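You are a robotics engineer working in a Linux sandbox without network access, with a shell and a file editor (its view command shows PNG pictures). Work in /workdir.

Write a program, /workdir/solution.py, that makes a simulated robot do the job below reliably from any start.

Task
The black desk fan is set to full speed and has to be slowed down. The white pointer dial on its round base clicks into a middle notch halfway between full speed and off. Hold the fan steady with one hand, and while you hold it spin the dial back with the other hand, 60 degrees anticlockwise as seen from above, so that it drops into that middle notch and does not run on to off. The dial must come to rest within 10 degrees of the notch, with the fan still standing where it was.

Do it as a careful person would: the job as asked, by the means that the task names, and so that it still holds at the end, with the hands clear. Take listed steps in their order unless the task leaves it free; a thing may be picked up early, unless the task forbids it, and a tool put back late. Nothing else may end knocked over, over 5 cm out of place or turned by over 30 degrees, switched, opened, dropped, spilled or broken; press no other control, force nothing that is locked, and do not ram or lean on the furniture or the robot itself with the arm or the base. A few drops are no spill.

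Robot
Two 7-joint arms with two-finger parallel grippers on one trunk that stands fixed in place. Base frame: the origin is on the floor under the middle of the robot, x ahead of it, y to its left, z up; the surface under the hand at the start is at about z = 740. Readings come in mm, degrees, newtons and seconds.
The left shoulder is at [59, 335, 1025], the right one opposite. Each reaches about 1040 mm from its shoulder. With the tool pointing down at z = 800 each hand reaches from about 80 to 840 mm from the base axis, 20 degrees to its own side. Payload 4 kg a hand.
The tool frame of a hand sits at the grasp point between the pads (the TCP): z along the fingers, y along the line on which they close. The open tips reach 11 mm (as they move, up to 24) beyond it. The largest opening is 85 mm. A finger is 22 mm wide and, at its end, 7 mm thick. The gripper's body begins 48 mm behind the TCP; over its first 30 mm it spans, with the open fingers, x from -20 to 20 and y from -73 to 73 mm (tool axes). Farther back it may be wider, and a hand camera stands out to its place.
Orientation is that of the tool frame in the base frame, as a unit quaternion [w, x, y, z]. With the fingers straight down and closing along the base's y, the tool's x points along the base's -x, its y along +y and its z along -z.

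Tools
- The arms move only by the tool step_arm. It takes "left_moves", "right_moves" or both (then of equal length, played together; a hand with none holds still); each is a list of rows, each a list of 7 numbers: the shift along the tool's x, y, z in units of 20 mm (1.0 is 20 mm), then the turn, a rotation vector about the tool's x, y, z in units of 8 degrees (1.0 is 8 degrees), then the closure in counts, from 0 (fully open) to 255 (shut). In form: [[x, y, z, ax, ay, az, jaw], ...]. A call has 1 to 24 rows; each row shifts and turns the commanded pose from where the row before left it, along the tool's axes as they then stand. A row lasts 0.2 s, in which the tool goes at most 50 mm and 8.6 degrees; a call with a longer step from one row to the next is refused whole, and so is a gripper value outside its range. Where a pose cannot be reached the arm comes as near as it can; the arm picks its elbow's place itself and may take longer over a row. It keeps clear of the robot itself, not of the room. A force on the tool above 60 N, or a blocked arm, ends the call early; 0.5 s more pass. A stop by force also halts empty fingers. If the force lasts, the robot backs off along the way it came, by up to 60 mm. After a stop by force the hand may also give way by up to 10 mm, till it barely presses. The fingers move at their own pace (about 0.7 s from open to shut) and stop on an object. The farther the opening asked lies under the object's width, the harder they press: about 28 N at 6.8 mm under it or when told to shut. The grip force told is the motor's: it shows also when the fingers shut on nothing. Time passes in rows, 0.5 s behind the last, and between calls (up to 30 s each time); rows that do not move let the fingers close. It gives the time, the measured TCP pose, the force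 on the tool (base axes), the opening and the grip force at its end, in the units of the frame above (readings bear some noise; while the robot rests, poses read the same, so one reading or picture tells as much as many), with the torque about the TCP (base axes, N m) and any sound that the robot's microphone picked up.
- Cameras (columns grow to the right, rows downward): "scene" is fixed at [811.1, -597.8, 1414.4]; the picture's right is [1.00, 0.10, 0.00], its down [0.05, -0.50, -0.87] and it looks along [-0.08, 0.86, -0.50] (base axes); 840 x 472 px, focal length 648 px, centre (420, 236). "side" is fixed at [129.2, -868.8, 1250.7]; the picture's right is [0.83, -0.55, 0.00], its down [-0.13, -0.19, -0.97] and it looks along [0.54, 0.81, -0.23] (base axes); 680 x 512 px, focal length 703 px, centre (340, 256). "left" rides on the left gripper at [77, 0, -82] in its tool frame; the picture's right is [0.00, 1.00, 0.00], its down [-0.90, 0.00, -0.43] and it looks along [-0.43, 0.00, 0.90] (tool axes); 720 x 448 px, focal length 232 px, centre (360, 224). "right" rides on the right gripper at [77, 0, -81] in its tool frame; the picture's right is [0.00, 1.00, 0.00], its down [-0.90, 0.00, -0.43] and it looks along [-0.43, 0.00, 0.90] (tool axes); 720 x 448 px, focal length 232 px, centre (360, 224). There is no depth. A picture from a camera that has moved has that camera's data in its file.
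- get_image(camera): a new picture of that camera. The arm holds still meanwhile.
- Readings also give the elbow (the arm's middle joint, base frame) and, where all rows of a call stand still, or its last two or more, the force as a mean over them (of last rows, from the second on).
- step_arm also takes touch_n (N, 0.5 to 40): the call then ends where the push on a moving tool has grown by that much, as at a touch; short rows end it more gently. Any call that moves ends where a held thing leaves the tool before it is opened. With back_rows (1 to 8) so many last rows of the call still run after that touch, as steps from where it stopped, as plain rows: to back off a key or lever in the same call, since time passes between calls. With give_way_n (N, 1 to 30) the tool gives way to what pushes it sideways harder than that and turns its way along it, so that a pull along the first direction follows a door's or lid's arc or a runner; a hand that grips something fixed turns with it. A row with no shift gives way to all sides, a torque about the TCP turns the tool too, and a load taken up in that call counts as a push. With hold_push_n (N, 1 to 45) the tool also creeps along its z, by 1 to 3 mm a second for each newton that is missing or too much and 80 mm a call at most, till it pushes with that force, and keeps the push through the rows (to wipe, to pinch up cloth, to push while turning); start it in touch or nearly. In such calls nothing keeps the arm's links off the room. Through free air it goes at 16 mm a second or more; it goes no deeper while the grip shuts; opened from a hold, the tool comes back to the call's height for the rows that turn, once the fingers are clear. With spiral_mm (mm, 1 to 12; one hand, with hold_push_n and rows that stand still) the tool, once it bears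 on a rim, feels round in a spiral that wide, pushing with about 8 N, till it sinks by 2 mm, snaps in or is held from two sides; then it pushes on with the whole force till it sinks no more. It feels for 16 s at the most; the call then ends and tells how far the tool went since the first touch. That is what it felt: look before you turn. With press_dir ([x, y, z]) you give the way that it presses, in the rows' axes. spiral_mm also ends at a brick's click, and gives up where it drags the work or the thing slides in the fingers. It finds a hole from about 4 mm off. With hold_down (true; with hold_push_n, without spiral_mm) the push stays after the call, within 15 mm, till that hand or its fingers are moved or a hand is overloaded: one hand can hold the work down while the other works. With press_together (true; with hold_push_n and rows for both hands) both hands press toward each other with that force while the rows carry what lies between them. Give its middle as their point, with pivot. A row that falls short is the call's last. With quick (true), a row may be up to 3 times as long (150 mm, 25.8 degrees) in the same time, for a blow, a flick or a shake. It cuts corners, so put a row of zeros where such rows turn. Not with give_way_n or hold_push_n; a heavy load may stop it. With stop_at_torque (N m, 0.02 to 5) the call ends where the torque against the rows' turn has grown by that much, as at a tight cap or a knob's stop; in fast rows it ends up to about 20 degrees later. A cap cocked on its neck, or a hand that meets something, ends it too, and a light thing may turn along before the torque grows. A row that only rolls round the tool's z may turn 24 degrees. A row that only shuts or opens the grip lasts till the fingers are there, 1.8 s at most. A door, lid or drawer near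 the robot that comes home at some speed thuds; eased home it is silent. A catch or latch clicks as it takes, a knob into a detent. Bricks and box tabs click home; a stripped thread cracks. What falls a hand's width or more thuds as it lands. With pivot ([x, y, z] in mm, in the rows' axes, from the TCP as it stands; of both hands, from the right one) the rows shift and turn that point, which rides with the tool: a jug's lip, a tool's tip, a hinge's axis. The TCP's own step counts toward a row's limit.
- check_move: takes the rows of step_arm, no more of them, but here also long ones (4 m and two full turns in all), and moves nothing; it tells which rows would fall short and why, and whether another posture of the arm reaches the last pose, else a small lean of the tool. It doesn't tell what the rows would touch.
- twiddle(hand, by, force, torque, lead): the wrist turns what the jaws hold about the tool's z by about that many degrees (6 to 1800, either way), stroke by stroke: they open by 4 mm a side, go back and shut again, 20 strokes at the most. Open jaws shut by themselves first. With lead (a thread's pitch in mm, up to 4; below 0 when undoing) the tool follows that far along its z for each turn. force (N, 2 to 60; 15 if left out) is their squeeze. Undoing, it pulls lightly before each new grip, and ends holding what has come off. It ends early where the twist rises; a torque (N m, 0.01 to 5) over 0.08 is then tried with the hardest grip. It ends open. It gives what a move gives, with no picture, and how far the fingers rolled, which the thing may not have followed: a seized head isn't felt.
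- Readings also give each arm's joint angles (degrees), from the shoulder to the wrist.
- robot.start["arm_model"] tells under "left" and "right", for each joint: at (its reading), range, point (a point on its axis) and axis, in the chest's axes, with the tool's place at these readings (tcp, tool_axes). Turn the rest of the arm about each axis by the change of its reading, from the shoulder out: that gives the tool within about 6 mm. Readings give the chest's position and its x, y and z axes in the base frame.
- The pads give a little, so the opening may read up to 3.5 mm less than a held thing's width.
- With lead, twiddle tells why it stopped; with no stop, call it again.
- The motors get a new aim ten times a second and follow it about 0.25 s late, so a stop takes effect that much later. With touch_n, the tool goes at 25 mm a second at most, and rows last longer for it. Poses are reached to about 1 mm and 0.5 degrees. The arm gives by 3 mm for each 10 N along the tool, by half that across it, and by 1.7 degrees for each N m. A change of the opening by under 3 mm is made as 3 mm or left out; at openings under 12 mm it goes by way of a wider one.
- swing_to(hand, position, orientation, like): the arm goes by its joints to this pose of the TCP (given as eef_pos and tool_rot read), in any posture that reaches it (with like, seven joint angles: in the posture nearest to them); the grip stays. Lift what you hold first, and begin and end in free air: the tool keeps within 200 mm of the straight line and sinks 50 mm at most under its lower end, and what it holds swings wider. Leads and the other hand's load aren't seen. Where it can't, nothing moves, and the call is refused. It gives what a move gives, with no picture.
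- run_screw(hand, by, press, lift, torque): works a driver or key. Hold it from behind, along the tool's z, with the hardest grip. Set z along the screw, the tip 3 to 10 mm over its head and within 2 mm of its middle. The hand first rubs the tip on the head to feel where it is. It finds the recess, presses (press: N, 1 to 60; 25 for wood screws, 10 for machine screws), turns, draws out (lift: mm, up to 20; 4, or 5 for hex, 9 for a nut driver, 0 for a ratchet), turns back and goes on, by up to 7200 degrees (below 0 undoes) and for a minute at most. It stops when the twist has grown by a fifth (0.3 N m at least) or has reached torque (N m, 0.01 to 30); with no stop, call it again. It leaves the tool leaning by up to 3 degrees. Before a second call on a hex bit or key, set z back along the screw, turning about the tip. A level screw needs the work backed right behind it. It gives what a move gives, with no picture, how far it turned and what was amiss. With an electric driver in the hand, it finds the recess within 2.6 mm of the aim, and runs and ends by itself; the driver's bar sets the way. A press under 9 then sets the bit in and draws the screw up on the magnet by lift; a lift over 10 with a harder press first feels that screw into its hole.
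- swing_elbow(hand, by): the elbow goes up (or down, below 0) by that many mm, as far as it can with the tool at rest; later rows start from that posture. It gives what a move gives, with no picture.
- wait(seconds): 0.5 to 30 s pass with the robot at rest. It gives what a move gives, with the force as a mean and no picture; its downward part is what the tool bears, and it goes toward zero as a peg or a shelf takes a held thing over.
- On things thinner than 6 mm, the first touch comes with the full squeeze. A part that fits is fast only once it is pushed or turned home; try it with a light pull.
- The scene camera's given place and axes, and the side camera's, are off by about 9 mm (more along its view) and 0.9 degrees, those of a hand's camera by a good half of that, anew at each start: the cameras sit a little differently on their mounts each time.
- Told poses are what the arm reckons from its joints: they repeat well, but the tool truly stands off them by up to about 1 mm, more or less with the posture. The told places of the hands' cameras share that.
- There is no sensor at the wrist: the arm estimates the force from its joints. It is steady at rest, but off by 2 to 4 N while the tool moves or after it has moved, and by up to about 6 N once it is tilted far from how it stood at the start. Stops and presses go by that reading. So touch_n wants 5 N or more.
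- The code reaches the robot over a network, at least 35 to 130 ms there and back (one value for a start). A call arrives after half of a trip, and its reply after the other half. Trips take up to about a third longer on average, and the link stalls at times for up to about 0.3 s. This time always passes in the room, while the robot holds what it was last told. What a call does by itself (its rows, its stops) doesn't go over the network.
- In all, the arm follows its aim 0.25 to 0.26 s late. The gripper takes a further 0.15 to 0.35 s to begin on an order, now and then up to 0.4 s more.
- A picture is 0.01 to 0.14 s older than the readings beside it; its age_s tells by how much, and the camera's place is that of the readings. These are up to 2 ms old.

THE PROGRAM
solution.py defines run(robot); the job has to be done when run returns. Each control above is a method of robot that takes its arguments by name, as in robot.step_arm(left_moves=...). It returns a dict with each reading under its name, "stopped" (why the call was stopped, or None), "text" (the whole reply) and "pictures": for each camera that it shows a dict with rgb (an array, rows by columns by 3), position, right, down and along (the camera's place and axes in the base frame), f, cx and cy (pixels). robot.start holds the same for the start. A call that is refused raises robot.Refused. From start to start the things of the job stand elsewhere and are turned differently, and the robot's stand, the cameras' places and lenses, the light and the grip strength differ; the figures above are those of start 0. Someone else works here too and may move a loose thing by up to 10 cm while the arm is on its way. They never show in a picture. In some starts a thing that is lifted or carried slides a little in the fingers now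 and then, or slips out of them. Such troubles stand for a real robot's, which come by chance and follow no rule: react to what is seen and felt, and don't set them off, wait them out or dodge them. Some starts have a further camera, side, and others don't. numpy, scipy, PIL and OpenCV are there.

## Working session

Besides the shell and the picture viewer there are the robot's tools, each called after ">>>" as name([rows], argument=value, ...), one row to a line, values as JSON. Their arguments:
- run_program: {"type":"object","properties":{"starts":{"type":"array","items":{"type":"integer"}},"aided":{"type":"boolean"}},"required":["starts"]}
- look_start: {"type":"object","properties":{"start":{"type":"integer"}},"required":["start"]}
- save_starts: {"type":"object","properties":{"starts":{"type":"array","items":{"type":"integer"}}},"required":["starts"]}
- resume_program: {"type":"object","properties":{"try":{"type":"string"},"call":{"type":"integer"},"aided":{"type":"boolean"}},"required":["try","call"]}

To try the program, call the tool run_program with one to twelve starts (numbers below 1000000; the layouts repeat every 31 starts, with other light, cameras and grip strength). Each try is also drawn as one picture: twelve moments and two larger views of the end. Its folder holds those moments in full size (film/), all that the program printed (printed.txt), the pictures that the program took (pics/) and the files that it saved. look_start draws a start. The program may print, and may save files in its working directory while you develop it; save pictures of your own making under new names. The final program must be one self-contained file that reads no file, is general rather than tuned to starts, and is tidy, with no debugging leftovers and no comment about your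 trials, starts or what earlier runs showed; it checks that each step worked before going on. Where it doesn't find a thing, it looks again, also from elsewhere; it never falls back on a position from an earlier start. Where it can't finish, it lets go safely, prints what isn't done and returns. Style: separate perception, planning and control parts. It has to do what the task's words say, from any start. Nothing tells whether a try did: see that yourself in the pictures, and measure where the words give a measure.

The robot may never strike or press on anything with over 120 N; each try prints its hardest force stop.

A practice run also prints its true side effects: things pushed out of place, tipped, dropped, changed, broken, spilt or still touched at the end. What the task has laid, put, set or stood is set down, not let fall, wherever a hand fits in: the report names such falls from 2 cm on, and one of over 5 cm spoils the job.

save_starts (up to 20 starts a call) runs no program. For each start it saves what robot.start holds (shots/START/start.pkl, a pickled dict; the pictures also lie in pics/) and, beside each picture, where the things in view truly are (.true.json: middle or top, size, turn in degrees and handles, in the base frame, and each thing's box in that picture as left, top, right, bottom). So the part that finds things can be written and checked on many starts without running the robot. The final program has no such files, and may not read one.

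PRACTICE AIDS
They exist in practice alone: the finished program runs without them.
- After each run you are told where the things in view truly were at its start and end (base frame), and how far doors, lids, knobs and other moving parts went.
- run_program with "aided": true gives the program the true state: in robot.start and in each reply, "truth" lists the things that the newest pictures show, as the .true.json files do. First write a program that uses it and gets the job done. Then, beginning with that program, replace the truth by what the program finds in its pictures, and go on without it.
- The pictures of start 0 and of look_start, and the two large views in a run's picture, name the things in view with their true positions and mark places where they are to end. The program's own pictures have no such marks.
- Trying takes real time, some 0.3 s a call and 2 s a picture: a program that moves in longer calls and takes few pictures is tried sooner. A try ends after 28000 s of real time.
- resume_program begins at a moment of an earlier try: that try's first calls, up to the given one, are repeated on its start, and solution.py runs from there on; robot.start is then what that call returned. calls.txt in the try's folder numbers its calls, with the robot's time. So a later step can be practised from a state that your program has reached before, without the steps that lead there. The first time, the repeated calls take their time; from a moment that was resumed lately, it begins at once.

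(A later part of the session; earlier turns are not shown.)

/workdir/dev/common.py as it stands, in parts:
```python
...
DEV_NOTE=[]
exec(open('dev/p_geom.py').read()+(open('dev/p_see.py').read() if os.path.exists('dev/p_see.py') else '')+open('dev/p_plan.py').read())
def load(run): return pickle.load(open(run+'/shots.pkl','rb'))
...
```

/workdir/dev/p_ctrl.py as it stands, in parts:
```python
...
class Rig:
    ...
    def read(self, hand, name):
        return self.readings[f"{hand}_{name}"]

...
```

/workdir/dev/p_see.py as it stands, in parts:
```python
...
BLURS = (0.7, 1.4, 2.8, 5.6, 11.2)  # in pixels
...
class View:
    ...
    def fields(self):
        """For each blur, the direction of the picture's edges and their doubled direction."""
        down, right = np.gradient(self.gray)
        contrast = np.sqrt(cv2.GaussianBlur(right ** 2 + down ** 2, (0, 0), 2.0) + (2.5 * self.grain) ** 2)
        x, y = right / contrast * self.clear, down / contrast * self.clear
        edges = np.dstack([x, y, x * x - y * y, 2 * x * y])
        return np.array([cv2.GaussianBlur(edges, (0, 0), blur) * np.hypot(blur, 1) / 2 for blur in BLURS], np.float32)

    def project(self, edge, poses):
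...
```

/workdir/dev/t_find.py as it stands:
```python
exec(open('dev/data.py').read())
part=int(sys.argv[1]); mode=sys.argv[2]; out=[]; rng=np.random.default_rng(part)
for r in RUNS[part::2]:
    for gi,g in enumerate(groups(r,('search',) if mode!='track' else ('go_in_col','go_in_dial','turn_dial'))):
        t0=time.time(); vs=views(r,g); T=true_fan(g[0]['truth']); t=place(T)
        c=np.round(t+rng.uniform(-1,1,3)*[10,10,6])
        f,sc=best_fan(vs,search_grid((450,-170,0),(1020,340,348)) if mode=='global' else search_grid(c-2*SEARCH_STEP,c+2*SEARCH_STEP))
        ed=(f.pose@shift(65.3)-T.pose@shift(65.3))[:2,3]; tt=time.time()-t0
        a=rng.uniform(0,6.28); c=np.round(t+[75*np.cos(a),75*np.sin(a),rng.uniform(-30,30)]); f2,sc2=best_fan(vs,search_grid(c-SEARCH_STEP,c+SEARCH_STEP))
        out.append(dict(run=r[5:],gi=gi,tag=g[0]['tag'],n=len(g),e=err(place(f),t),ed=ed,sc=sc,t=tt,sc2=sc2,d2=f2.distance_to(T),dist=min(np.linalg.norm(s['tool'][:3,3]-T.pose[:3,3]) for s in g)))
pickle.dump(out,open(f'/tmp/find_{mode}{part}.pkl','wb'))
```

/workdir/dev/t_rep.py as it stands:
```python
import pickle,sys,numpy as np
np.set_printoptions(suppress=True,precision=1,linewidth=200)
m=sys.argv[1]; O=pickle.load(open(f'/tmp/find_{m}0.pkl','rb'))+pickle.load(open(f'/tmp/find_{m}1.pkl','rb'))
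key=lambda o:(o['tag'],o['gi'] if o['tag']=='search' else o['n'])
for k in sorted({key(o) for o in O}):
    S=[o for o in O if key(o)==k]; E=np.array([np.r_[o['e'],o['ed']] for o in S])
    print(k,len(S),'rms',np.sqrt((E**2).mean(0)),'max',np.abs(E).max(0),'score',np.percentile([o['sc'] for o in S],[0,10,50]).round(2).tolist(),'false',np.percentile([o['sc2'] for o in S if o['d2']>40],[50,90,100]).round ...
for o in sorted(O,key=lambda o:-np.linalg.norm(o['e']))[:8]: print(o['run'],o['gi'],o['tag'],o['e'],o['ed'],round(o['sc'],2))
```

View /workdir/view/b.png

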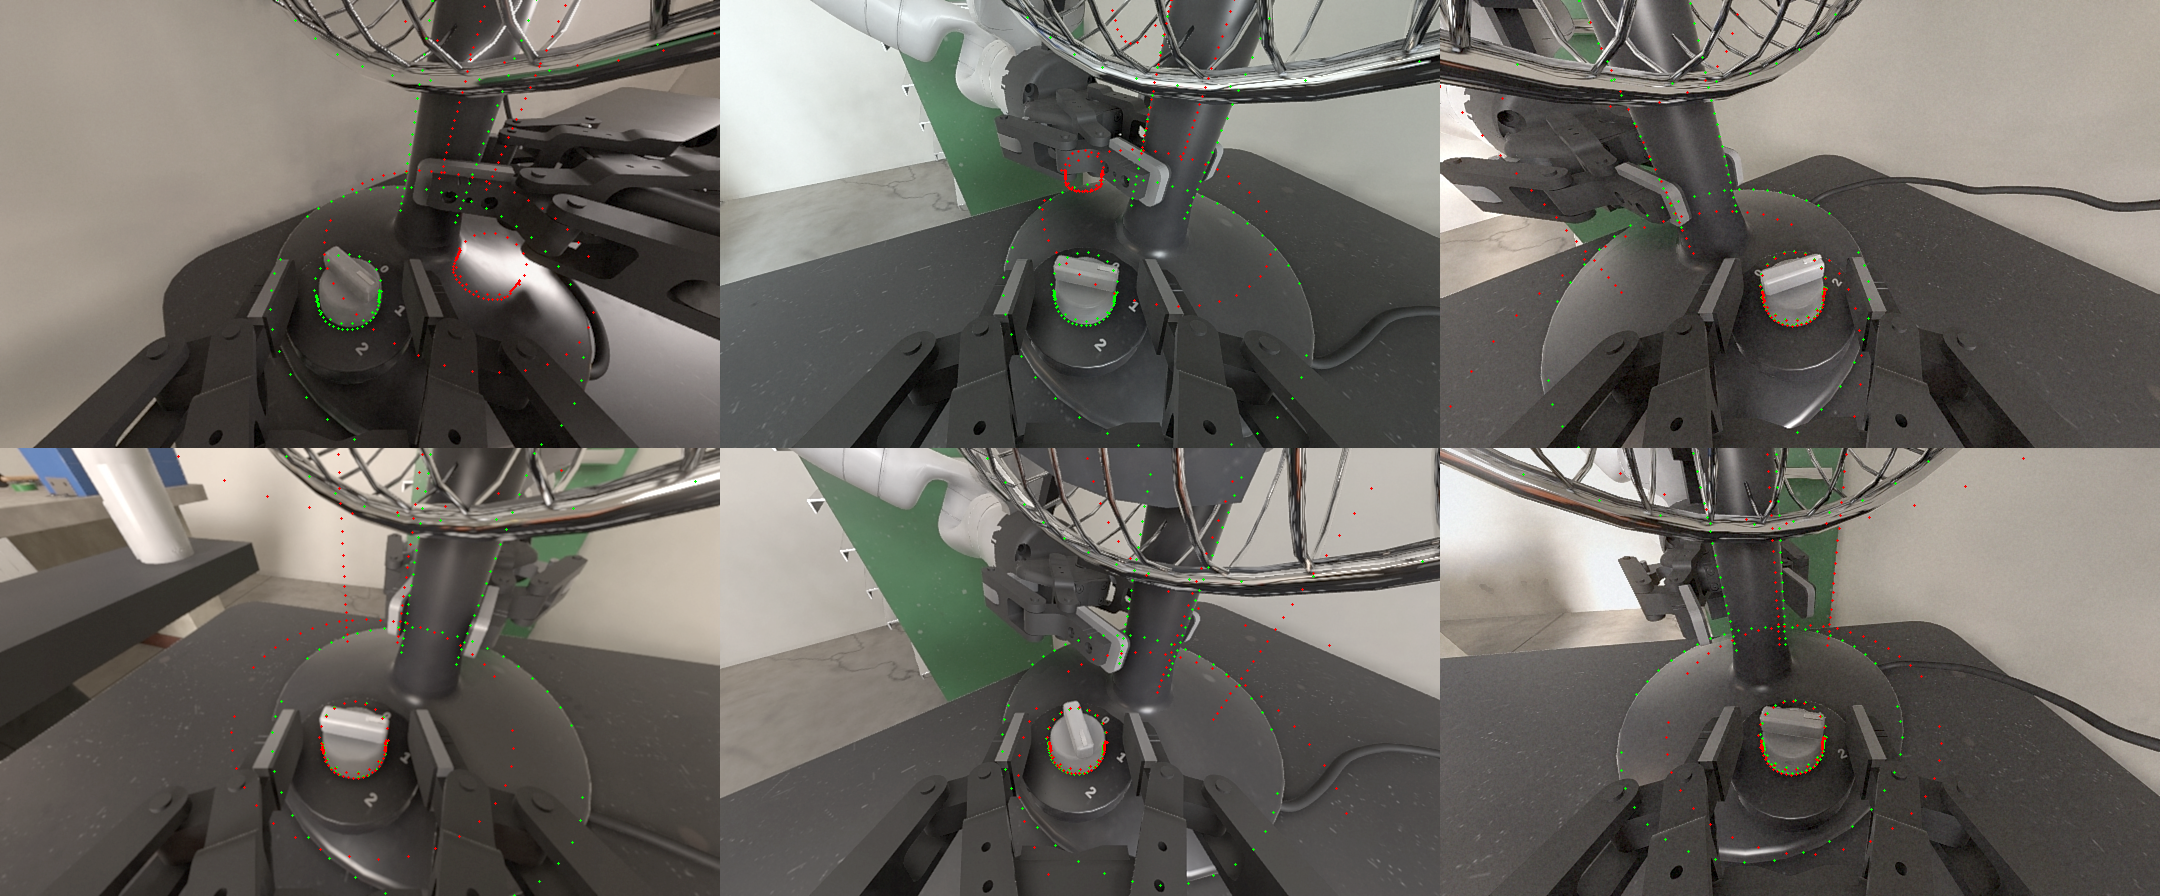

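```bash
cd /workdir; python - <<'E'
s=open('dev/p_see.py').read()
s=s.replace('''        return np.array([cv2.GaussianBlur(edges, (0, 0), blur) * np.hypot(blur, 1) / 2 for blur in BLURS], np.float32)
''','''        fields = np.array([cv2.GaussianBlur(edges, (0, 0), blur) * np.hypot(blur, 1) / 2 for blur in BLURS])
        return np.tanh(fields).astype(np.float32) * self.clear[..., None]
''')
open('dev/p_see.py','w').write(s)
E
export OMP_NUM_THREADS=1 OPENBLAS_NUM_THREADS=1; time (python dev/t_find.py 0 local & python dev/t_find.py 1 local; wait); python dev/t_rep.py local;  time (python dev/t_find.py 0 track & python dev/t_find.py 1 track; wait); python dev/t_rep.py track
```

```text
('search', 0) 32 rms [1.5 2.1 1.4 1.3 2. ] max [3.7 4.3 2.9 4.3 4.2] score [2.8, 2.96, 3.24] false [1.0, 1.34, 1.83] t 0.8
('search', 1) 32 rms [0.9 1.7 1.6 1.4 2. ] max [2.1 4.7 3.5 4.  4.4] score [2.27, 2.82, 3.38] false [0.88, 1.27, 1.6] t 0.8
('search', 2) 30 rms [0.6 1.  0.7 0.7 1.1] max [1.7 2.2 1.5 1.6 2.5] score [2.55, 3.04, 3.49] false [0.96, 1.31, 1.51] t 0.8
007_start20 1 search [ 1.4 -4.7 -2.9] [ 0.2 -1.6] 3.56
007_start20 0 search [ 2.4 -3.2 -2.9] [ 1.2 -0.1] 3.13
010_start28 0 search [ 2.2 -4.1 -0.8] [ 1.9 -3.3] 3.26
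010_start30 0 search [ 0.5 -4.3 -1.5] [-0.8 -3.2] 3.02
010_start15 0 search [-3.7  2.2  1.2] [-4.3  1. ] 3.31
010_start18 0 search [ 1.9 -2.9 -2.5] [-0.9 -3.6] 3.24
007_start29 1 search [ 1.2  2.8 -2.9] [-1.6  4.4] 2.93
008_start3 0 search [ 0.1 -4.2  0. ] [ 0.1 -4.2] 2.92
('go_in_col', 2) 90 rms [0.6 1.1 0.9 1.  1.3] max [2.2 4.2 3.4 2.6 3.8] score [1.96, 2.21, 2.56] false [0.77, 0.98, 1.24] t 0.8
('go_in_dial', 1) 90 rms [0.7 0.9 0.5 0.6 0.8] max [1.9 2.8 1.1 1.8 2.8] score [2.21, 2.4, 2.91] false [0.91, 1.32, 1.86] t 0.4
('turn_dial', 1) 52 rms [0.7 0.8 0.6 0.5 0.7] max [1.5 2.4 1.6 1.3 2.4] score [2.15, 2.28, 2.53] false [0.76, 1.2, 1.68] t 0.4
('turn_dial', 2) 10 rms [1.  1.1 0.5 1.  1.1] max [2.7 2.7 0.8 3.1 2. ] score [1.57, 1.66, 1.87] false [0.6, 0.68, 0.69] t 0.8
010_start15 1 go_in_col [-1.7  4.2  0.6] [-2.   3.6] 2.41
010_start15 2 go_in_col [-2.2  3.2  0.8] [-2.6  2.5] 2.17
010_start15 6 turn_dial [-2.7  2.7  0.8] [-3.1  2. ] 1.57
010_start15 0 go_in_col [-2.2  2.7  0. ] [-2.2  2.7] 3.08
009_start26 1 go_in_col [-0.6 -0.   3.4] [ 1.8 -3. ] 2.27
010_start22 3 go_in_dial [ 0.5 -2.8 -0.2] [ 0.8 -2.8] 3.11
010_start3 0 go_in_col [-0.4 -0.7  2.8] [ 0.3 -3.8] 2.71
010_start18 0 go_in_col [ 0.4 -1.4 -2.1] [-1.9 -2. ] 2.52
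real	0m55.769s
user	1m32.834s
sys	0m8.715s

real	1m37.676s
user	2m45.752s
sys	0m15.244s
```

```bash
cd /workdir; wc -l dev/*.py; cat dev/p_geom.py
```

```text
    54 dev/cal.py
    24 dev/cal_fan.py
    33 dev/cal_fing.py
    21 dev/cal_fing2.py
    17 dev/common.py
    17 dev/cords.py
    13 dev/cordtab.py
    22 dev/data.py
    10 dev/elb.py
   260 dev/p_ctrl.py
   161 dev/p_geom.py
   315 dev/p_plan.py
   319 dev/p_plan_v1.py
   230 dev/p_see.py
    10 dev/sheet.py
    68 dev/study.py
    13 dev/t1.py
    16 dev/t2.py
    17 dev/t3.py
     9 dev/t4.py
     7 dev/t5.py
    10 dev/t6.py
    19 dev/t7.py
     8 dev/t8.py
     8 dev/t9.py
    22 dev/t_cues.py
    11 dev/t_find.py
     9 dev/t_mount.py
    23 dev/t_plan.py
     5 dev/t_plan2.py
     8 dev/t_rep.py
    25 dev/t_w.py
    81 dev/x_aided.py
    67 dev/x_log.py
     7 dev/x_stub.py
    11 dev/zoomdial.py
    15 dev/zoomfing.py
  1965 total
"""Slow a desk fan down: one hand holds its column, the other turns the dial to the middle notch.

Lengths are in mm and angles in degrees. Poses are 4 x 4 matrices. The fan's frame stands on the
table under the column, with x toward the fan's front and z up.
"""
from dataclasses import dataclass, replace
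from functools import cached_property
from itertools import product

import cv2
import numpy as np
from scipy.ndimage import map_coordinates
from scipy.optimize import least_squares
from scipy.spatial.distance import cdist
from scipy.spatial.transform import Rotation

HANDS = ("left", "right")
SIDE = {"left": 1, "right": -1}
TABLE_Z = 740.0
FULL_OPENING = 85.2

# The fan's shape, in its own frame.
BASE_RADIUS = 106.0
COLUMN_RADIUS = 16.5
HUB_Z = 265.0
CAGE_X, CAGE_RADIUS = 40.0, 131.0
DIAL_X, DIAL_RADIUS = 65.3, 16.2
PLINTH_RADIUS, PLINTH_Z = 34.0, 35.6
DIAL_TOP, RIDGE_TOP = 50.0, 59.0
CORD_EXIT = (0.0, 88.0, 12.0)
FULL_SPEED, MIDDLE_NOTCH = 60.0, 120.0  # where the pointer points, anticlockwise from the front


# ---------------------------------------------------------------------------------------------
# Geometry
# ---------------------------------------------------------------------------------------------

def make_pose(position=(0, 0, 0), rotation=np.eye(3)):
    pose = np.eye(4)
    pose[:3, :3], pose[:3, 3] = rotation, position
    return pose


def turn(axis, degrees):
    return make_pose(rotation=Rotation.from_euler(axis, degrees, degrees=True).as_matrix())


def shift(x=0.0, y=0.0, z=0.0):
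    return make_pose((x, y, z))


def apply(pose, points):
    return np.asarray(points) @ pose[:3, :3].T + pose[:3, 3]


def rotation_between(start, end):
    """The rotation vector, in degrees and in the axes of start, that leads to end."""
    return Rotation.from_matrix(start[:3, :3].T @ end[:3, :3]).as_rotvec(degrees=True)


def separation(start, end):
    """How far two poses lie apart, with a degree counting as a millimetre."""
    return np.linalg.norm(np.r_[end[:3, 3] - start[:3, 3], rotation_between(start, end)])


def straight_path(start, end, step=30.0, step_turn=7.0):
    """Evenly spaced poses from just after start up to end."""
    move, spin = end[:3, 3] - start[:3, 3], rotation_between(start, end)
    count = int(max(np.linalg.norm(move) / step, np.linalg.norm(spin) / step_turn)) + 1
    return [make_pose(start[:3, 3] + part * move,
                      start[:3, :3] @ Rotation.from_rotvec(part * spin, degrees=True).as_matrix())
            for part in np.arange(1, count + 1) / count]


def wrap(degrees, period=360.0):
    return (degrees + period / 2) % period - period / 2


def unit(vectors):
    return vectors / np.linalg.norm(vectors, axis=-1, keepdims=True)


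@dataclass(frozen=True)
class Fan:
    """Where the fan's column stands, and which way the fan faces."""
    x: float
    y: float
    facing: float

    @property
    def pose(self):
        return shift(self.x, self.y, TABLE_Z) @ turn("z", self.facing)

    def distance_to(self, other):
        """How far a hand that works on this fan has to move to work on the other, at most."""
        return np.hypot(self.x - other.x, self.y - other.y) + 3.5 * abs(wrap(self.facing - other.facing))


# Bodies are sets of balls: rows of x, y, z and radius.

WRIST_BACK = 309.5  # from the TCP back to the wrist's centre


def rod(start, end, radius, step=9.0):
    count = int(np.linalg.norm(np.subtract(end, start)) / step) + 2
    return np.c_[np.linspace(start, end, count), np.full(count, radius)]


def box_edges(low, high, step=9.0):
    ticks = [np.linspace(a, b, int((b - a) / step) + 2) for a, b in zip(low, high)]
    grid = np.stack(np.meshgrid(*ticks), -1).reshape(-1, 3)
    on_edge = (np.isclose(grid, low) | np.isclose(grid, high)).sum(1) >= 2
    return np.c_[grid[on_edge], np.zeros(on_edge.sum())]


def placed(pose, balls):
    return np.c_[apply(pose, balls[:, :3]), balls[:, 3]]


def both_sides(balls):
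    return [balls, balls * [1, -1, 1, 1]]


def tip_reach(opening):
    """How far the finger tips stand beyond the TCP: they swing forward as they close."""
    return np.sqrt(57.5 ** 2 - (opening / 2 - 5.6) ** 2) - 33.0


def pad_balls(opening):
    reach = tip_reach(opening)
    return box_edges([-11, opening / 2, reach - 38], [11, opening / 2 + 7.5, reach])


def linkage_balls(opening):
    half, reach = opening / 2, tip_reach(opening)
    crank = np.arctan2(reach + 33, half - 5.6) - 0.99
    pivots = [(13, -77), (half + 7.5, reach - 44.5), (half + 25.5, reach - 51),
              (30.6 + 31.7 * np.cos(crank), -83.5 + 31.7 * np.sin(crank)), (30.6, -83.5)]
    return np.vstack([rod([x, *a], [x, *b], 7) for a, b in zip(pivots, pivots[1:]) for x in (-12, 12)])


def housing_balls():
    around = np.radians(np.arange(0, 360, 20))
    return np.vstack([box_edges([-16, -30, -100], [16, 30, -48]),
                      np.c_[35 * np.cos(around), 35 * np.sin(around), np.tile([-104, 3], (len(around), 1))]])


def palm_balls(opening):
    """Everything behind the pads: linkage, housing, cameras and wrist."""
    return np.vstack(both_sides(linkage_balls(opening)) + [
        housing_balls(),
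        box_edges([-54, -16, -119], [-33, 16, -82]),
        placed(shift(83, 0, -96) @ turn("y", -25.5), box_edges([-12] * 3, [12] * 3)),
        rod([40, 0, -120], [75, 0, -103], 6),
        box_edges([35, -46, -164], [78, 46, -141], 15),
        rod([0, 0, -135], [0, 0, -270], 39, 18),
        [[0, 0, -WRIST_BACK, 55]]])


def hand_balls(opening):
    return np.vstack(both_sides(pad_balls(opening)) + [palm_balls(opening)])
```

```bash
cd /workdir; cat dev/p_see.py
```

```text
# ---------------------------------------------------------------------------------------------
# Perception
# ---------------------------------------------------------------------------------------------

# Straight stretches of the outline of the open gripper's +y half, as its camera sees it.
FINGER_OUTLINE = np.array([
    [(7.0, 41.6, 8.7), (-7.0, 41.7, 8.8)], [(-9.9, 41.6, 4.0), (-9.9, 41.6, -26.0)],
    [(10.4, 47.0, 6.8), (10.0, 43.0, 7.1)], [(7.4, 54.8, -25.0), (7.2, 54.8, -12.5)],
    [(16.7, 32.0, -46.1), (17.0, 22.5, -57.2)], [(7.3, 64.5, -33.9), (7.4, 59.0, -32.0)],
    [(12.4, 70.5, -55.0), (12.3, 72.2, -42.0)], [(10.2, 14.0, -49.0), (10.1, 7.5, -49.0)],
    [(10.2, 6.0, -49.5), (10.2, 1.5, -50.7)]])
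BLURS = (0.7, 1.4, 2.8, 5.6, 11.2)  # in pixels
DARK, BRIGHT, EITHER = 1, -1, 0     # how a part looks against what lies outside its edge
SEARCH_STEP = np.array([16.0, 16.0, 12.0])  # of x, y and facing
UP = np.array([0.0, 0.0, 1.0])


@dataclass(frozen=True)
class Edge:
    """Points on the outline of a part, each with a tangent that runs anticlockwise round it."""
    points: np.ndarray
    tangents: np.ndarray
    contrast: int
    weight: float = 1.0
    slack: float = 0.0  # how far the true edge may lie from these points


class View:
    """A picture from a hand's camera, prepared for matching outlines."""

    def __init__(self, picture, camera):
        self.camera = camera
        self.focal, self.centre = picture["f"], np.array([picture["cx"], picture["cy"]]) - 0.5
        self.gray = cv2.GaussianBlur(picture["rgb"].mean(2).astype(np.float32), (0, 0), 0.7)
        self.clear = np.pad(np.ones(np.subtract(self.gray.shape, 4), np.uint8), 2)
        self.grain = max(float(np.median(np.hypot(*np.gradient(self.gray)))), 0.3)

    def pixels(self, points):
        return self.centre + self.focal * points[..., :2] / np.maximum(points[..., 2:], 1.0)

    def cells(self, pixels):
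        """The rows and columns of these pixels; those outside the picture go to its border."""
        return tuple(np.clip(pixels[..., 1 - axis] + 0.5, 0, size - 1).astype(int)
                     for axis, size in enumerate(self.gray.shape))

    def hide(self, balls):
        """Leave out what lies within the hull of these balls."""
        centres = apply(np.linalg.inv(self.camera), balls[:, :3])
        rims = centres[:, None] + (balls[:, 3, None, None] + 1.5) * circle(np.arange(0, 360, 45))
        cv2.fillConvexPoly(self.clear, cv2.convexHull(self.pixels(rims[rims[..., 2] > 10]).astype(np.int32)), 0)

    @cached_property
    def fields(self):
        """For each blur, the direction of the picture's edges and their doubled direction."""
        down, right = np.gradient(self.gray)
        contrast = np.sqrt(cv2.GaussianBlur(right ** 2 + down ** 2, (0, 0), 2.0) + (2.5 * self.grain) ** 2)
        x, y = right / contrast * self.clear, down / contrast * self.clear
        edges = np.dstack([x, y, x * x - y * y, 2 * x * y])
        fields = np.array([cv2.GaussianBlur(edges, (0, 0), blur) * np.hypot(blur, 1) / 2 for blur in BLURS])
        return np.tanh(fields).astype(np.float32) * self.clear[..., None]

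    def project(self, edge, poses):
        """The pixels, outward normals and depths of an edge, for each pose of its thing."""
        poses = np.linalg.inv(self.camera) @ poses
        turned = poses[..., :3, :3].swapaxes(-1, -2)
        points = edge.points @ turned + poses[..., None, :3, 3]
        return self.pixels(points), unit(np.cross(points, edge.tangents @ turned)[..., :2] + 1e-9), points[..., 2]

    def match(self, edge, poses, slack):
        """For each pose, how well the picture shows the edge within about the slack."""
        pixels, normals, depths = self.project(edge, poses)
        level = np.log2(self.focal * np.hypot(slack, edge.slack) / np.maximum(depths, 1.0) / BLURS[0]) + 0.5
        found = self.fields[(np.clip(level, 0, len(BLURS) - 1).astype(int), *self.cells(pixels))]
        x, y = normals[..., 0], normals[..., 1]
        if edge.contrast == EITHER:
            return (found[..., 2] * (x * x - y * y) + found[..., 3] * 2 * x * y).mean(-1)
        return edge.contrast * (found[..., 0] * x + found[..., 1] * y).mean(-1)

    def trace(self, edge, pose, slack):
        """Where the picture shows the edge: pixels, normals, and whether each was found."""
        pixels, normals, depths = self.project(edge, pose)
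        reach = np.clip(self.focal * slack / np.maximum(depths, 1.0), 2.0, 10.0)[:, None]
        steps = np.arange(-11.0, 11.1, 0.5)
        across = pixels[:, None] + steps[:, None] * normals[:, None]
        profiles = np.mean([map_coordinates(self.gray, (across + side * normals[:, None, ::-1] * [-1, 1]).T[::-1],
                                            order=1, mode="nearest").T for side in (-1, 0, 1)], 0)
        slopes = np.gradient(profiles, 0.5, axis=1)
        slopes = np.abs(slopes) if edge.contrast == EITHER else edge.contrast * slopes
        rows = np.arange(len(pixels))
        best = np.argmax((slopes * np.exp(-(steps / reach) ** 2 / 2) * (np.abs(steps) <= reach))[:, 1:-1], 1) + 1
        before, peak, after = (slopes[rows, best + step] for step in (-1, 0, 1))
        offsets = steps[best] + 0.25 * (after - before) / np.maximum(2 * peak - before - after, 1e-6)
        is_peak = (peak >= np.maximum(before, after)) & (peak > 3 * self.grain)
        pixels = pixels + np.where(is_peak, offsets, 0)[:, None] * normals
        return pixels, normals, is_peak & (self.clear[self.cells(pixels)] > 0), depths


def circle(degrees):
    angles = np.radians(degrees)
    return np.stack([np.cos(angles), np.sin(angles), np.zeros_like(angles)], -1)


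def fit_edges(sightings, pose_of, guess, spread, slacks):
    """Adjust a pose's parameters until the edges of (view, edge) sightings lie on those seen."""
    best = np.array(guess, float)
    for slack in slacks:
        seen = [(view, edge, *view.trace(edge, pose_of(best), slack)) for view, edge in sightings(pose_of(best))]

        def misfits(parameters):
            return np.concatenate([
                (((view.project(edge, pose_of(parameters))[0] - pixels) * normals).sum(1)
                 / np.hypot(0.4, 0.2 * slack * view.focal / depths))[found]
                for view, edge, pixels, normals, found, depths in seen])

        def cost(parameters):
            errors = misfits(parameters)
            return np.r_[np.sign(errors) * np.sqrt(np.log1p(errors ** 2)), (parameters - guess) / spread]

        best = least_squares(cost, best, x_scale=spread, max_nfev=15).x
    return best, misfits(best)


def find_mount(picture, tool):
    """Where the camera truly sits in the tool's frame, from the open fingers in its picture, or None."""
    told = np.linalg.inv(tool) @ make_pose(picture["position"],
                                           np.transpose([picture["right"], picture["down"], picture["along"]]))
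    view = View(picture, told)
    lines = np.vstack([FINGER_OUTLINE, FINGER_OUTLINE[:, ::-1] * [1, -1, 1]])
    outline = Edge(np.linspace(lines[:, 0], lines[:, 1], 8).reshape(-1, 3),
                   np.tile(lines[:, 1] - lines[:, 0], (8, 1)), DARK)
    shifts = np.array(list(product(np.arange(-18.0, 19.0, 2.0), repeat=3)))
    guess = shifts[np.argmax(view.match(outline, np.array([shift(*step) for step in shifts]), 1.0))]

    def pose_of(parameters):
        spin = make_pose(rotation=Rotation.from_rotvec(parameters[3:], degrees=True).as_matrix())
        return shift(*(parameters[:3] + told[:3, 3])) @ spin @ shift(*-told[:3, 3])

    best, misfits = fit_edges(lambda pose: [(view, outline)], pose_of, np.r_[guess, 0, 0, 0],
                              np.repeat([4.0, 0.3], 3), (2.0, 1.0, 0.5))
    DEV_NOTE.append((np.abs(misfits) < 1.5).sum() / len(outline.points))
    return np.linalg.inv(pose_of(best)) @ told if (np.abs(misfits) < 1.5).sum() > 0.5 * len(outline.points) else None


def hand_view(picture, tool, mount, opening):
    """The view of a hand's camera, without the hand itself."""
    view = View(picture, tool @ mount)
    for part in both_sides(pad_balls(opening)) + both_sides(linkage_balls(opening)) + [housing_balls()]:
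        view.hide(placed(tool, part))
    return view


def bearing_of(eyes, x):
    """From which bearing the eyes see the upright at this x of the fan's frame, and from how far."""
    return np.degrees(np.arctan2(eyes[..., 1:2], eyes[..., :1] - x)), np.hypot(eyes[..., 1:2], eyes[..., :1] - x)


def flanks(eyes, x, radius, heights):
    """The two sides of an upright cylinder."""
    bearing, distance = bearing_of(eyes, x)
    sides = np.repeat([1, -1], len(heights))
    around = circle(bearing + sides * np.degrees(np.arccos(np.minimum(radius / distance, 1))))
    return [x, 0, 0] + radius * around + np.tile(heights, 2)[:, None] * UP, sides[:, None] * UP


def level_arc(eyes, x, radius, height, angles):
    """Part of a level circle, at these angles from its nearest point."""
    around = bearing_of(eyes, x)[0] + angles
    return [x, 0, height] + radius * circle(around), circle(around + 90)


def ball_outline(eyes, centre, radius, angles):
    toward = unit(eyes - centre)[..., None, :]
    right = unit(np.cross(UP, toward))
    spokes = circle(angles)[:, :1] * right + circle(angles)[:, 1:2] * np.cross(toward, right)
    return centre + radius * spokes, np.cross(toward, spokes)


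def cage_rim(angles):
    spokes = circle(angles)[:, [2, 0, 1]]
    return [CAGE_X, 0, HUB_Z] + CAGE_RADIUS * spokes, np.cross([1, 0, 0], spokes)


def fan_edges(eyes, count):
    """The fan's edges, as seen from these places in its frame."""
    spread = np.linspace(-1, 1, count)
    column = flanks(eyes, 0, COLUMN_RADIUS, 108 + 50 * spread)
    return [Edge(*column, DARK, 1.0, 0.5),
            Edge(*column, EITHER, 1.0, 0.5),
            Edge(*level_arc(eyes, 0, BASE_RADIUS, 3, 75 * spread), EITHER, 1.0, 1.2),
            Edge(*level_arc(eyes, 0, BASE_RADIUS - 2, 12.4, 180 + 80 * spread), EITHER, 0.7, 1.2),
            Edge(*level_arc(eyes, DIAL_X, DIAL_RADIUS, PLINTH_Z, 80 * spread), BRIGHT, 0.7, 0.0),
            Edge(*flanks(eyes, DIAL_X, DIAL_RADIUS - 0.3, 43 + 5 * spread[::2]), BRIGHT, 0.7, 0.0),
            Edge(*ball_outline(eyes, [DIAL_X, 0, 46], 17, 180 * spread[1:]), BRIGHT, 0.8, 3.0),
            Edge(*ball_outline(eyes, [-60, 0, HUB_Z], 54, 180 * spread[1:]), DARK, 2.0, 5.0),
            Edge(*cage_rim(np.linspace(0, 360, 3 * count)[1:]), EITHER, 1.0, 2.5)]


def fan_poses(places):
    """The poses for rows of x, y and facing."""
    poses = np.zeros((*places.shape[:-1], 4, 4))
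    poses[..., :3, 0], poses[..., :3, 1] = circle(places[..., 2]), circle(places[..., 2] + 90)
    poses[..., :2, 3], poses[..., 2, 2:], poses[..., 3, 3] = places[..., :2], (1, TABLE_Z), 1
    return poses


def fan_scores(views, places, slack, count):
    """How well the views show the fan at each row of x, y and facing."""
    poses, scores = fan_poses(places), np.zeros(len(places))
    for view in views:
        eyes = np.einsum("ni,nij->nj", view.camera[:3, 3] - poses[:, :3, 3], poses[:, :3, :3])
        scores += sum(edge.weight * view.match(edge, poses, slack) for edge in fan_edges(eyes, count))
    return scores / len(views)


def best_fan(views, places):
    """Narrow places on the search grid down to the one that suits the views best; also its score."""
    neighbours = np.array(list(product((-1, 0, 1), repeat=3)))
    scores = fan_scores(views, places, 0.4 * SEARCH_STEP[0], 8)
    for fineness, kept in ((2, 80), (4, 40), (8, 20), (8, 10), (16, 10), (32, 5), (32, 5)):
        step = SEARCH_STEP / fineness
        places = np.unique((places[np.argsort(-scores)[:kept], None] + neighbours * step).reshape(-1, 3), axis=0)
        scores = fan_scores(views, places, 0.4 * step[0], 20)
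    return Fan(*places[np.argmax(scores)]), scores.max()


def search_grid(low, high):
    ticks = [np.arange(a, b + step / 2, step) for a, b, step in zip(low, high, SEARCH_STEP)]
    return np.stack(np.meshgrid(*ticks), -1).reshape(-1, 3)
```

```bash
cd /workdir; cat dev/p_plan.py
```

```text
# ---------------------------------------------------------------------------------------------
# Planning
# ---------------------------------------------------------------------------------------------

UPPER_ARM, FOREARM, ARM_RADIUS = 421.0, 314.5, 48.0
WRIST_REACH = (275.0, 724.0)               # usable distances between shoulder and wrist
DIAL_OPENING, COLUMN_OPENING = 54.0, 60.0  # of the jaws on the way in
DIAL_DEPTH, COLUMN_DEPTH = 14.0, 12.0      # where the gripped axis lies along the tool's z
STAND_OFF, CLOSE_UP = 200.0, 55.0          # where the way in begins, and where it becomes straight
LEAST_CLEARANCE, AMPLE_CLEARANCE = 3.0, 18.0
CORD_HEADINGS, CORD_RISE = (-58.0, -25.0), 24.0  # a taut cord rises to the wall on the right


class Arm:
    """The kinematics of one arm, in the base frame."""

    def __init__(self, hand, start):
        model = start["arm_model"][hand]
        chest = make_pose(start["chest position"], np.transpose(start["chest axes"]))
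        self.side = SIDE[hand]
        self.zero = np.array(model["at"])
        self.low, self.high = np.transpose(model["range"])
        self.points = apply(chest, model["point"])
        self.axes = unit(np.array(model["axis"]) @ chest[:3, :3].T)
        self.tool = chest @ make_pose(model["tcp"], np.transpose(model["tool_axes"]))
        self.shoulder = self.points[1]

    def forward(self, joints):
        """The tool's pose and the elbow's place at these joint angles."""
        spins = Rotation.from_rotvec(self.axes * (joints - self.zero)[:, None], degrees=True)
        chain = [np.eye(4)]
        for point, spin in zip(self.points, spins.as_matrix()):
            chain.append(chain[-1] @ make_pose(point - spin @ point, spin))
        return chain[-1] @ self.tool, apply(chain[3], self.points[3])

    def span(self, pose):
        return np.linalg.norm(apply(pose, [0, 0, -WRIST_BACK]) - self.shoulder)

    def elbow_for(self, pose):
        """The highest elbow with which the arm reaches the pose, clear of the trunk, or None."""
        wrist, span = apply(pose, [0, 0, -WRIST_BACK]), self.span(pose)
        if not WRIST_REACH[0] < span < WRIST_REACH[1] or wrist[0] < 170 or abs(wrist[1]) > 640:
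            return None
        along = (wrist - self.shoulder) / span
        up = unit(np.array([0, 0, 1.0]) - along[2] * along)
        outward = self.side * np.cross(up, along)
        foot = (span ** 2 + UPPER_ARM ** 2 - FOREARM ** 2) / (2 * span)
        for lean in np.radians([10, -10, 30, -30, 50]):
            elbow = self.shoulder + foot * along + np.sqrt(UPPER_ARM ** 2 - foot ** 2) * (
                np.cos(lean) * up + np.sin(lean) * outward)
            if unit(wrist - elbow) @ pose[:3, 2] > np.cos(np.radians(108)):
                return elbow
        return None

    def reaches(self, poses):
        return all(self.elbow_for(pose) is not None for pose in poses)

    def posture_for(self, pose):
        """Joint angles for the pose, with the elbow up and the wrist far from its limits."""
        elbow = self.elbow_for(pose)

        def misfit(joints):
            tool, bend = self.forward(joints)
            return np.r_[tool[:3, 3] - pose[:3, 3], 5 * rotation_between(tool, pose),
                         0.05 * (bend - elbow), 0.02 * joints[[2, 4, 6]]]

        return least_squares(misfit, [-60, 20, -20, 90, 120, -80, -70], bounds=(self.low, self.high)).x

    def bowed_path(self, start, goal, back, up, wide):
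        """Poses that take the wrist past the shoulder, widely or closely, bowed backward and upward."""
        line = straight_path(start @ shift(z=-WRIST_BACK), goal @ shift(z=-WRIST_BACK), step=35.0)
        path = []
        for part, wrist in zip(np.linspace(0, 1, len(line) + 1)[1:], line):
            bow = np.sin(np.pi * part) * np.r_[-back * unit(wrist[:2, 2]), up]
            offset = wrist[:3, 3] + bow - self.shoulder
            even = (1 - part) * self.span(start) + part * self.span(goal)
            span = max(np.linalg.norm(offset), even if wide else min(even, 330.0))
            path.append(make_pose(self.shoulder + span * unit(offset), wrist[:3, :3]) @ shift(z=WRIST_BACK))
        return path

    def body(self, hand, pose, elbow=None):
        """The balls of the hand and of the arm behind it."""
        elbow = self.elbow_for(pose) if elbow is None else elbow
        return np.vstack([placed(pose, hand), rod(self.shoulder, elbow, ARM_RADIUS, 30),
                          rod(elbow, apply(pose, [0, 0, -WRIST_BACK]), ARM_RADIUS, 30)])


def gap_between(balls, others):
    return (cdist(balls[:, :3], others[:, :3]) - balls[:, 3:] - others[:, 3]).min()


def corner_distance(first, second):
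    """The signed distance from a square corner, given those from its two faces."""
    return np.hypot(np.maximum(first, 0), np.maximum(second, 0)) + np.minimum(np.maximum(first, second), 0)


def drum_distance(radial, axial, radius, half_length, rounding=0.0):
    return corner_distance(radial - radius + rounding, np.abs(axial) - half_length + rounding) - rounding


def fan_clearance(balls):
    """The least distance of balls, given in the fan's frame, from the fan."""
    x, y, z, size = balls.T
    from_hub, from_column = np.hypot(y, z - HUB_Z), np.hypot(x, y)
    from_dial = np.hypot(x - DIAL_X, y)
    dome = 37 - 25 * np.minimum(from_column / BASE_RADIUS, 1) ** 2
    return (np.minimum.reduce([
        corner_distance(from_column - BASE_RADIUS, z - dome),
        drum_distance(from_column, z - 100, COLUMN_RADIUS, 100),
        drum_distance(from_dial, z, PLINTH_RADIUS, PLINTH_Z),
        drum_distance(from_dial, z, DIAL_RADIUS, RIDGE_TOP),
        drum_distance(from_hub, x - CAGE_X, CAGE_RADIUS, 47, 40),
        np.hypot(from_hub - CAGE_RADIUS, x - CAGE_X) - 3.5,
        drum_distance(from_hub, x + 60, 51, 55, 15),
        drum_distance(np.hypot(x + 25, y), z - 195, 36, 30, 5)]) - size).min()


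def cord_clearance(balls, fan):
    """The least distance of balls, given in the fan's frame, from where the cord may hang."""
    x, y, z = (balls[:, :3] - CORD_EXIT).T
    heading, along = np.degrees(np.arctan2(y, x)) + fan.facing, np.hypot(x, y)
    off = np.abs(wrap(heading - np.mean(CORD_HEADINGS))) - np.ptp(CORD_HEADINGS) / 2
    beside = along * np.sin(np.radians(np.minimum(off, 90)))
    above = z * np.cos(np.radians(CORD_RISE)) - along * np.sin(np.radians(CORD_RISE))
    return (corner_distance(beside, above) - balls[:, 3]).min()


def pointing(bearing, dip):
    """A tool at the origin that comes from this bearing, dips below level and has its camera up."""
    return turn("z", bearing) @ turn("y", -90 - dip)


def skyline_pose(hand, wrist_roll):
    """A pose, near to how the hand starts, in which its camera sees the fingers against the wall."""
    return shift(450, 380 * SIDE[hand], 1190) @ pointing(180, 38) @ turn("z", 180 + 36 * np.sign(wrist_roll))


def lookout_poses(hand):
    """Poses above the fan's height from which the camera overlooks the table."""
    views = {"left": [(490, 400, 1210, 131, 32), (620, 380, 1220, 112, 36), (540, 260, 1230, 146, 42)],
             "right": [(480, -380, 1210, 236, 32), (620, -350, 1220, 254, 36), (540, -220, 1230, 224, 42)]}
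    return [shift(x, y, z) @ pointing(bearing, dip) for x, y, z, bearing, dip in views[hand]]


@dataclass(frozen=True)
class Grasp:
    """A way to grip an upright round part of the fan, in the fan's frame."""
    point: tuple
    depth: float
    opening: float
    bearing: float
    dip: float
    roll: float = 0.0
    sweep: float = 0.0    # how far the hand can go round the part, anticlockwise
    entry: float = 0.0    # the end of the sweep at which the way in arrives
    swerve: float = 0.0   # how far round from there the way in begins

    def pose(self, swept, back=0.0):
        """The tool's pose at part of the sweep, drawn back from the part if asked."""
        outer = max(back - CLOSE_UP, 0) / (STAND_OFF - CLOSE_UP)
        bearing = self.bearing + swept + outer * self.swerve
        away = apply(turn("z", bearing), [back, 0, 45 * outer ** 2])
        return (shift(*(self.point + away)) @ pointing(bearing, self.dip)
                @ turn("z", self.roll * (1 - outer)) @ shift(z=-self.depth))

    def arc(self, start, end, step=3.0):
        return [self.pose(swept) for swept in np.linspace(start, end, int(np.ceil(abs(end - start) / step)) + 1)]

    def way_in(self, far=STAND_OFF, near=CLOSE_UP, count=5):
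        return [self.pose(self.entry, back) for back in np.linspace(far, near, count)]

    def way_out(self):
        return self.arc(self.sweep - self.entry, self.entry) + self.way_in(near=0.0, count=11)[-2::-1]

    def near_poses(self):
        return self.arc(0, self.sweep, 12) + [self.pose(end, back) for end in {0, self.sweep} for back in (20, CLOSE_UP)]


def dial_grasps():
    """Grips whose lower finger corners pass just above the plinth."""
    past_axis = tip_reach(2 * DIAL_RADIUS) - DIAL_DEPTH
    for dip in (8, 10, 12, 15, 18):
        height = PLINTH_Z + 4 + past_axis * np.sin(np.radians(dip)) + 11 * np.cos(np.radians(dip))
        for sweep in (60, 32, 24):
            for bearing in np.arange(-96, 97 - sweep, 4.0):
                yield Grasp((DIAL_X, 0, height), DIAL_DEPTH, DIAL_OPENING, bearing, dip, sweep=sweep)


def column_grasps():
    """Grips from the side or from behind; a roll tips the camera away from the cage."""
    for bearing in np.r_[-180:-59:4.0, 60:180:4.0]:
        for dip, height in ((0, 82), (3, 85), (0, 90), (5, 90), (0, 100), (0, 108)):
            for roll in (0, 8, 16, 26, 36) if abs(bearing) < 110 else (0,):
                yield Grasp((0, 0, height), COLUMN_DEPTH, COLUMN_OPENING, bearing, dip, np.sign(bearing) * roll)


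def rate(grasps):
    """The grasps that clear the fan, each with its merit, the best first."""
    grasps = list(grasps)
    palm = palm_balls(grasps[0].opening)
    rated = []
    for grasp in grasps:
        clearance = min(fan_clearance(placed(pose, palm)) for pose in grasp.near_poses())
        extra_strokes = np.ceil((MIDDLE_NOTCH - FULL_SPEED) / grasp.sweep) - 1 if grasp.sweep else 0
        if clearance >= LEAST_CLEARANCE:
            rated.append((min(clearance, AMPLE_CLEARANCE) - 0.4 * abs(grasp.roll) - 5 * extra_strokes, grasp))
    return sorted(rated, key=lambda item: -item[0])


@dataclass(frozen=True)
class Plan:
    holder: str
    turner: str
    hold: Grasp
    twist: Grasp
    merit: float

    @property
    def grasps(self):
        return {self.holder: self.hold, self.turner: self.twist}


class Planner:
    """Chooses the hands' roles and grasps, and the ways to them."""

    def __init__(self, start):
        self.arms = {hand: Arm(hand, start) for hand in HANDS}
        self.balls = {opening: hand_balls(opening) for opening in (FULL_OPENING, DIAL_OPENING, COLUMN_OPENING)}
        self.holds = rate(column_grasps())
        self.twists = rate(dial_grasps())

    def disfavour(self, grasp):
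        """Lower the merit of a grasp that met something, and of those like it."""
        for rated in (self.holds, self.twists):
            rated[:] = sorted(((merit - 8 * (other.depth == grasp.depth
                                             and abs(wrap(other.bearing - grasp.bearing)) < 10), other)
                               for merit, other in rated), key=lambda item: -item[0])

    def with_way_in(self, hand, grasp, fan):
        """The grasp with the straightest way in from the hand's own side, or None."""
        ends = sorted({0.0, grasp.sweep})[::SIDE[hand]]
        for entry, swerve in product(ends, (0, 15, -15, 30, -30, 45, -45, 60, -60)):
            trial = replace(grasp, entry=entry, swerve=swerve)
            poses = trial.way_in()[:-1]
            if (SIDE[hand] * apply(fan.pose @ poses[0], [0, 0, -WRIST_BACK])[1] > 60
                    and self.arms[hand].reaches(fan.pose @ pose for pose in poses)
                    and min(fan_clearance(placed(pose, self.balls[grasp.opening])) for pose in poses) > 10):
                return trial
        return None

    def reachable(self, hand, rated, fan):
        """The best grasp that the hand reaches from each bearing, with its merit."""
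        arm, found = self.arms[hand], {}
        for merit, grasp in rated:
            best = found.get((grasp.bearing, grasp.sweep), (-np.inf,))[0]
            if merit <= best:
                continue
            poses = grasp.near_poses()
            if not arm.reaches(fan.pose @ pose for pose in poses):
                continue
            stretch = max(arm.span(fan.pose @ pose) for pose in poses) - WRIST_REACH[1]
            cord = min(cord_clearance(placed(pose, self.balls[grasp.opening]), fan) for pose in poses)
            merit -= 0.08 * max(stretch + 40, 0) + 0.5 * max(10 - cord, 0)
            grasp = self.with_way_in(hand, grasp, fan) if merit > best else None
            if grasp:
                found[grasp.bearing, grasp.sweep] = (merit, grasp)
        return [(merit - 0.02 * abs(grasp.swerve), grasp) for merit, grasp in found.values()]

    def gap(self, plan, fan):
        """The least distance between the two arms while one, then the other, goes in."""
        def bodies(hand, opening, poses):
            return np.vstack([self.arms[hand].body(self.balls[opening], fan.pose @ pose) for pose in poses])

        hold, twist = plan.hold, plan.twist
        waiting = bodies(plan.turner, twist.opening, twist.way_in()[:1])
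        entering = bodies(plan.holder, hold.opening, hold.way_in(count=3))
        holding = bodies(plan.holder, hold.opening, [hold.pose(0)])
        turning = bodies(plan.turner, twist.opening, twist.arc(0, twist.sweep, 60) + twist.way_in(count=3))
        return min(gap_between(waiting, entering), gap_between(holding, turning))

    def plan(self, fan):
        """The pair of grasps with the most room, or None."""
        pairs = []
        for holder, turner in (HANDS, HANDS[::-1]):
            twists = self.reachable(turner, self.twists, fan)
            pairs += [Plan(holder, turner, hold, twist, min(a, b) + 0.2 * max(a, b))
                      for a, hold in self.reachable(holder, self.holds, fan) for b, twist in twists
                      if 70 < SIDE[holder] * (twist.bearing + twist.sweep / 2 - hold.bearing) % 360 < 250]
        best = None
        for pair in sorted(pairs, key=lambda pair: -pair.merit):
            if best and best.merit >= pair.merit:
                break
            gap = self.gap(pair, fan)
            merit = pair.merit - 0.6 * max(22 - gap, 0)
            if gap > 8 and (best is None or merit > best.merit):
                best = replace(pair, merit=merit)
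        return best

    def transits(self, hand, start, goal, fan, other_arm):
        """Paths to the goal past the fan and the other arm, the roomy and short ones first."""
        arm, to_fan = self.arms[hand], np.linalg.inv(fan.pose)
        rated = []
        for back, up, wide in product((0, 60, 130, -50), (0, 80, 160, -80), (False, True)):
            path = arm.bowed_path(start, goal, back, up, wide)
            if not arm.reaches(path):
                continue
            bodies = [arm.body(self.balls[FULL_OPENING], pose) for pose in path]
            room = min(min(fan_clearance(placed(to_fan, body)), 2 * gap_between(body[::2], other_arm[::2]),
                           3 * (body[:, 2] - body[:, 3] - TABLE_Z).min()) for body in bodies)
            length = sum(separation(*step) for step in zip(path, path[1:]))
            if room > 20:
                rated.append((min(room, 100) - 0.1 * length, path))
        return [path for _, path in sorted(rated, key=lambda item: -item[0])]
```

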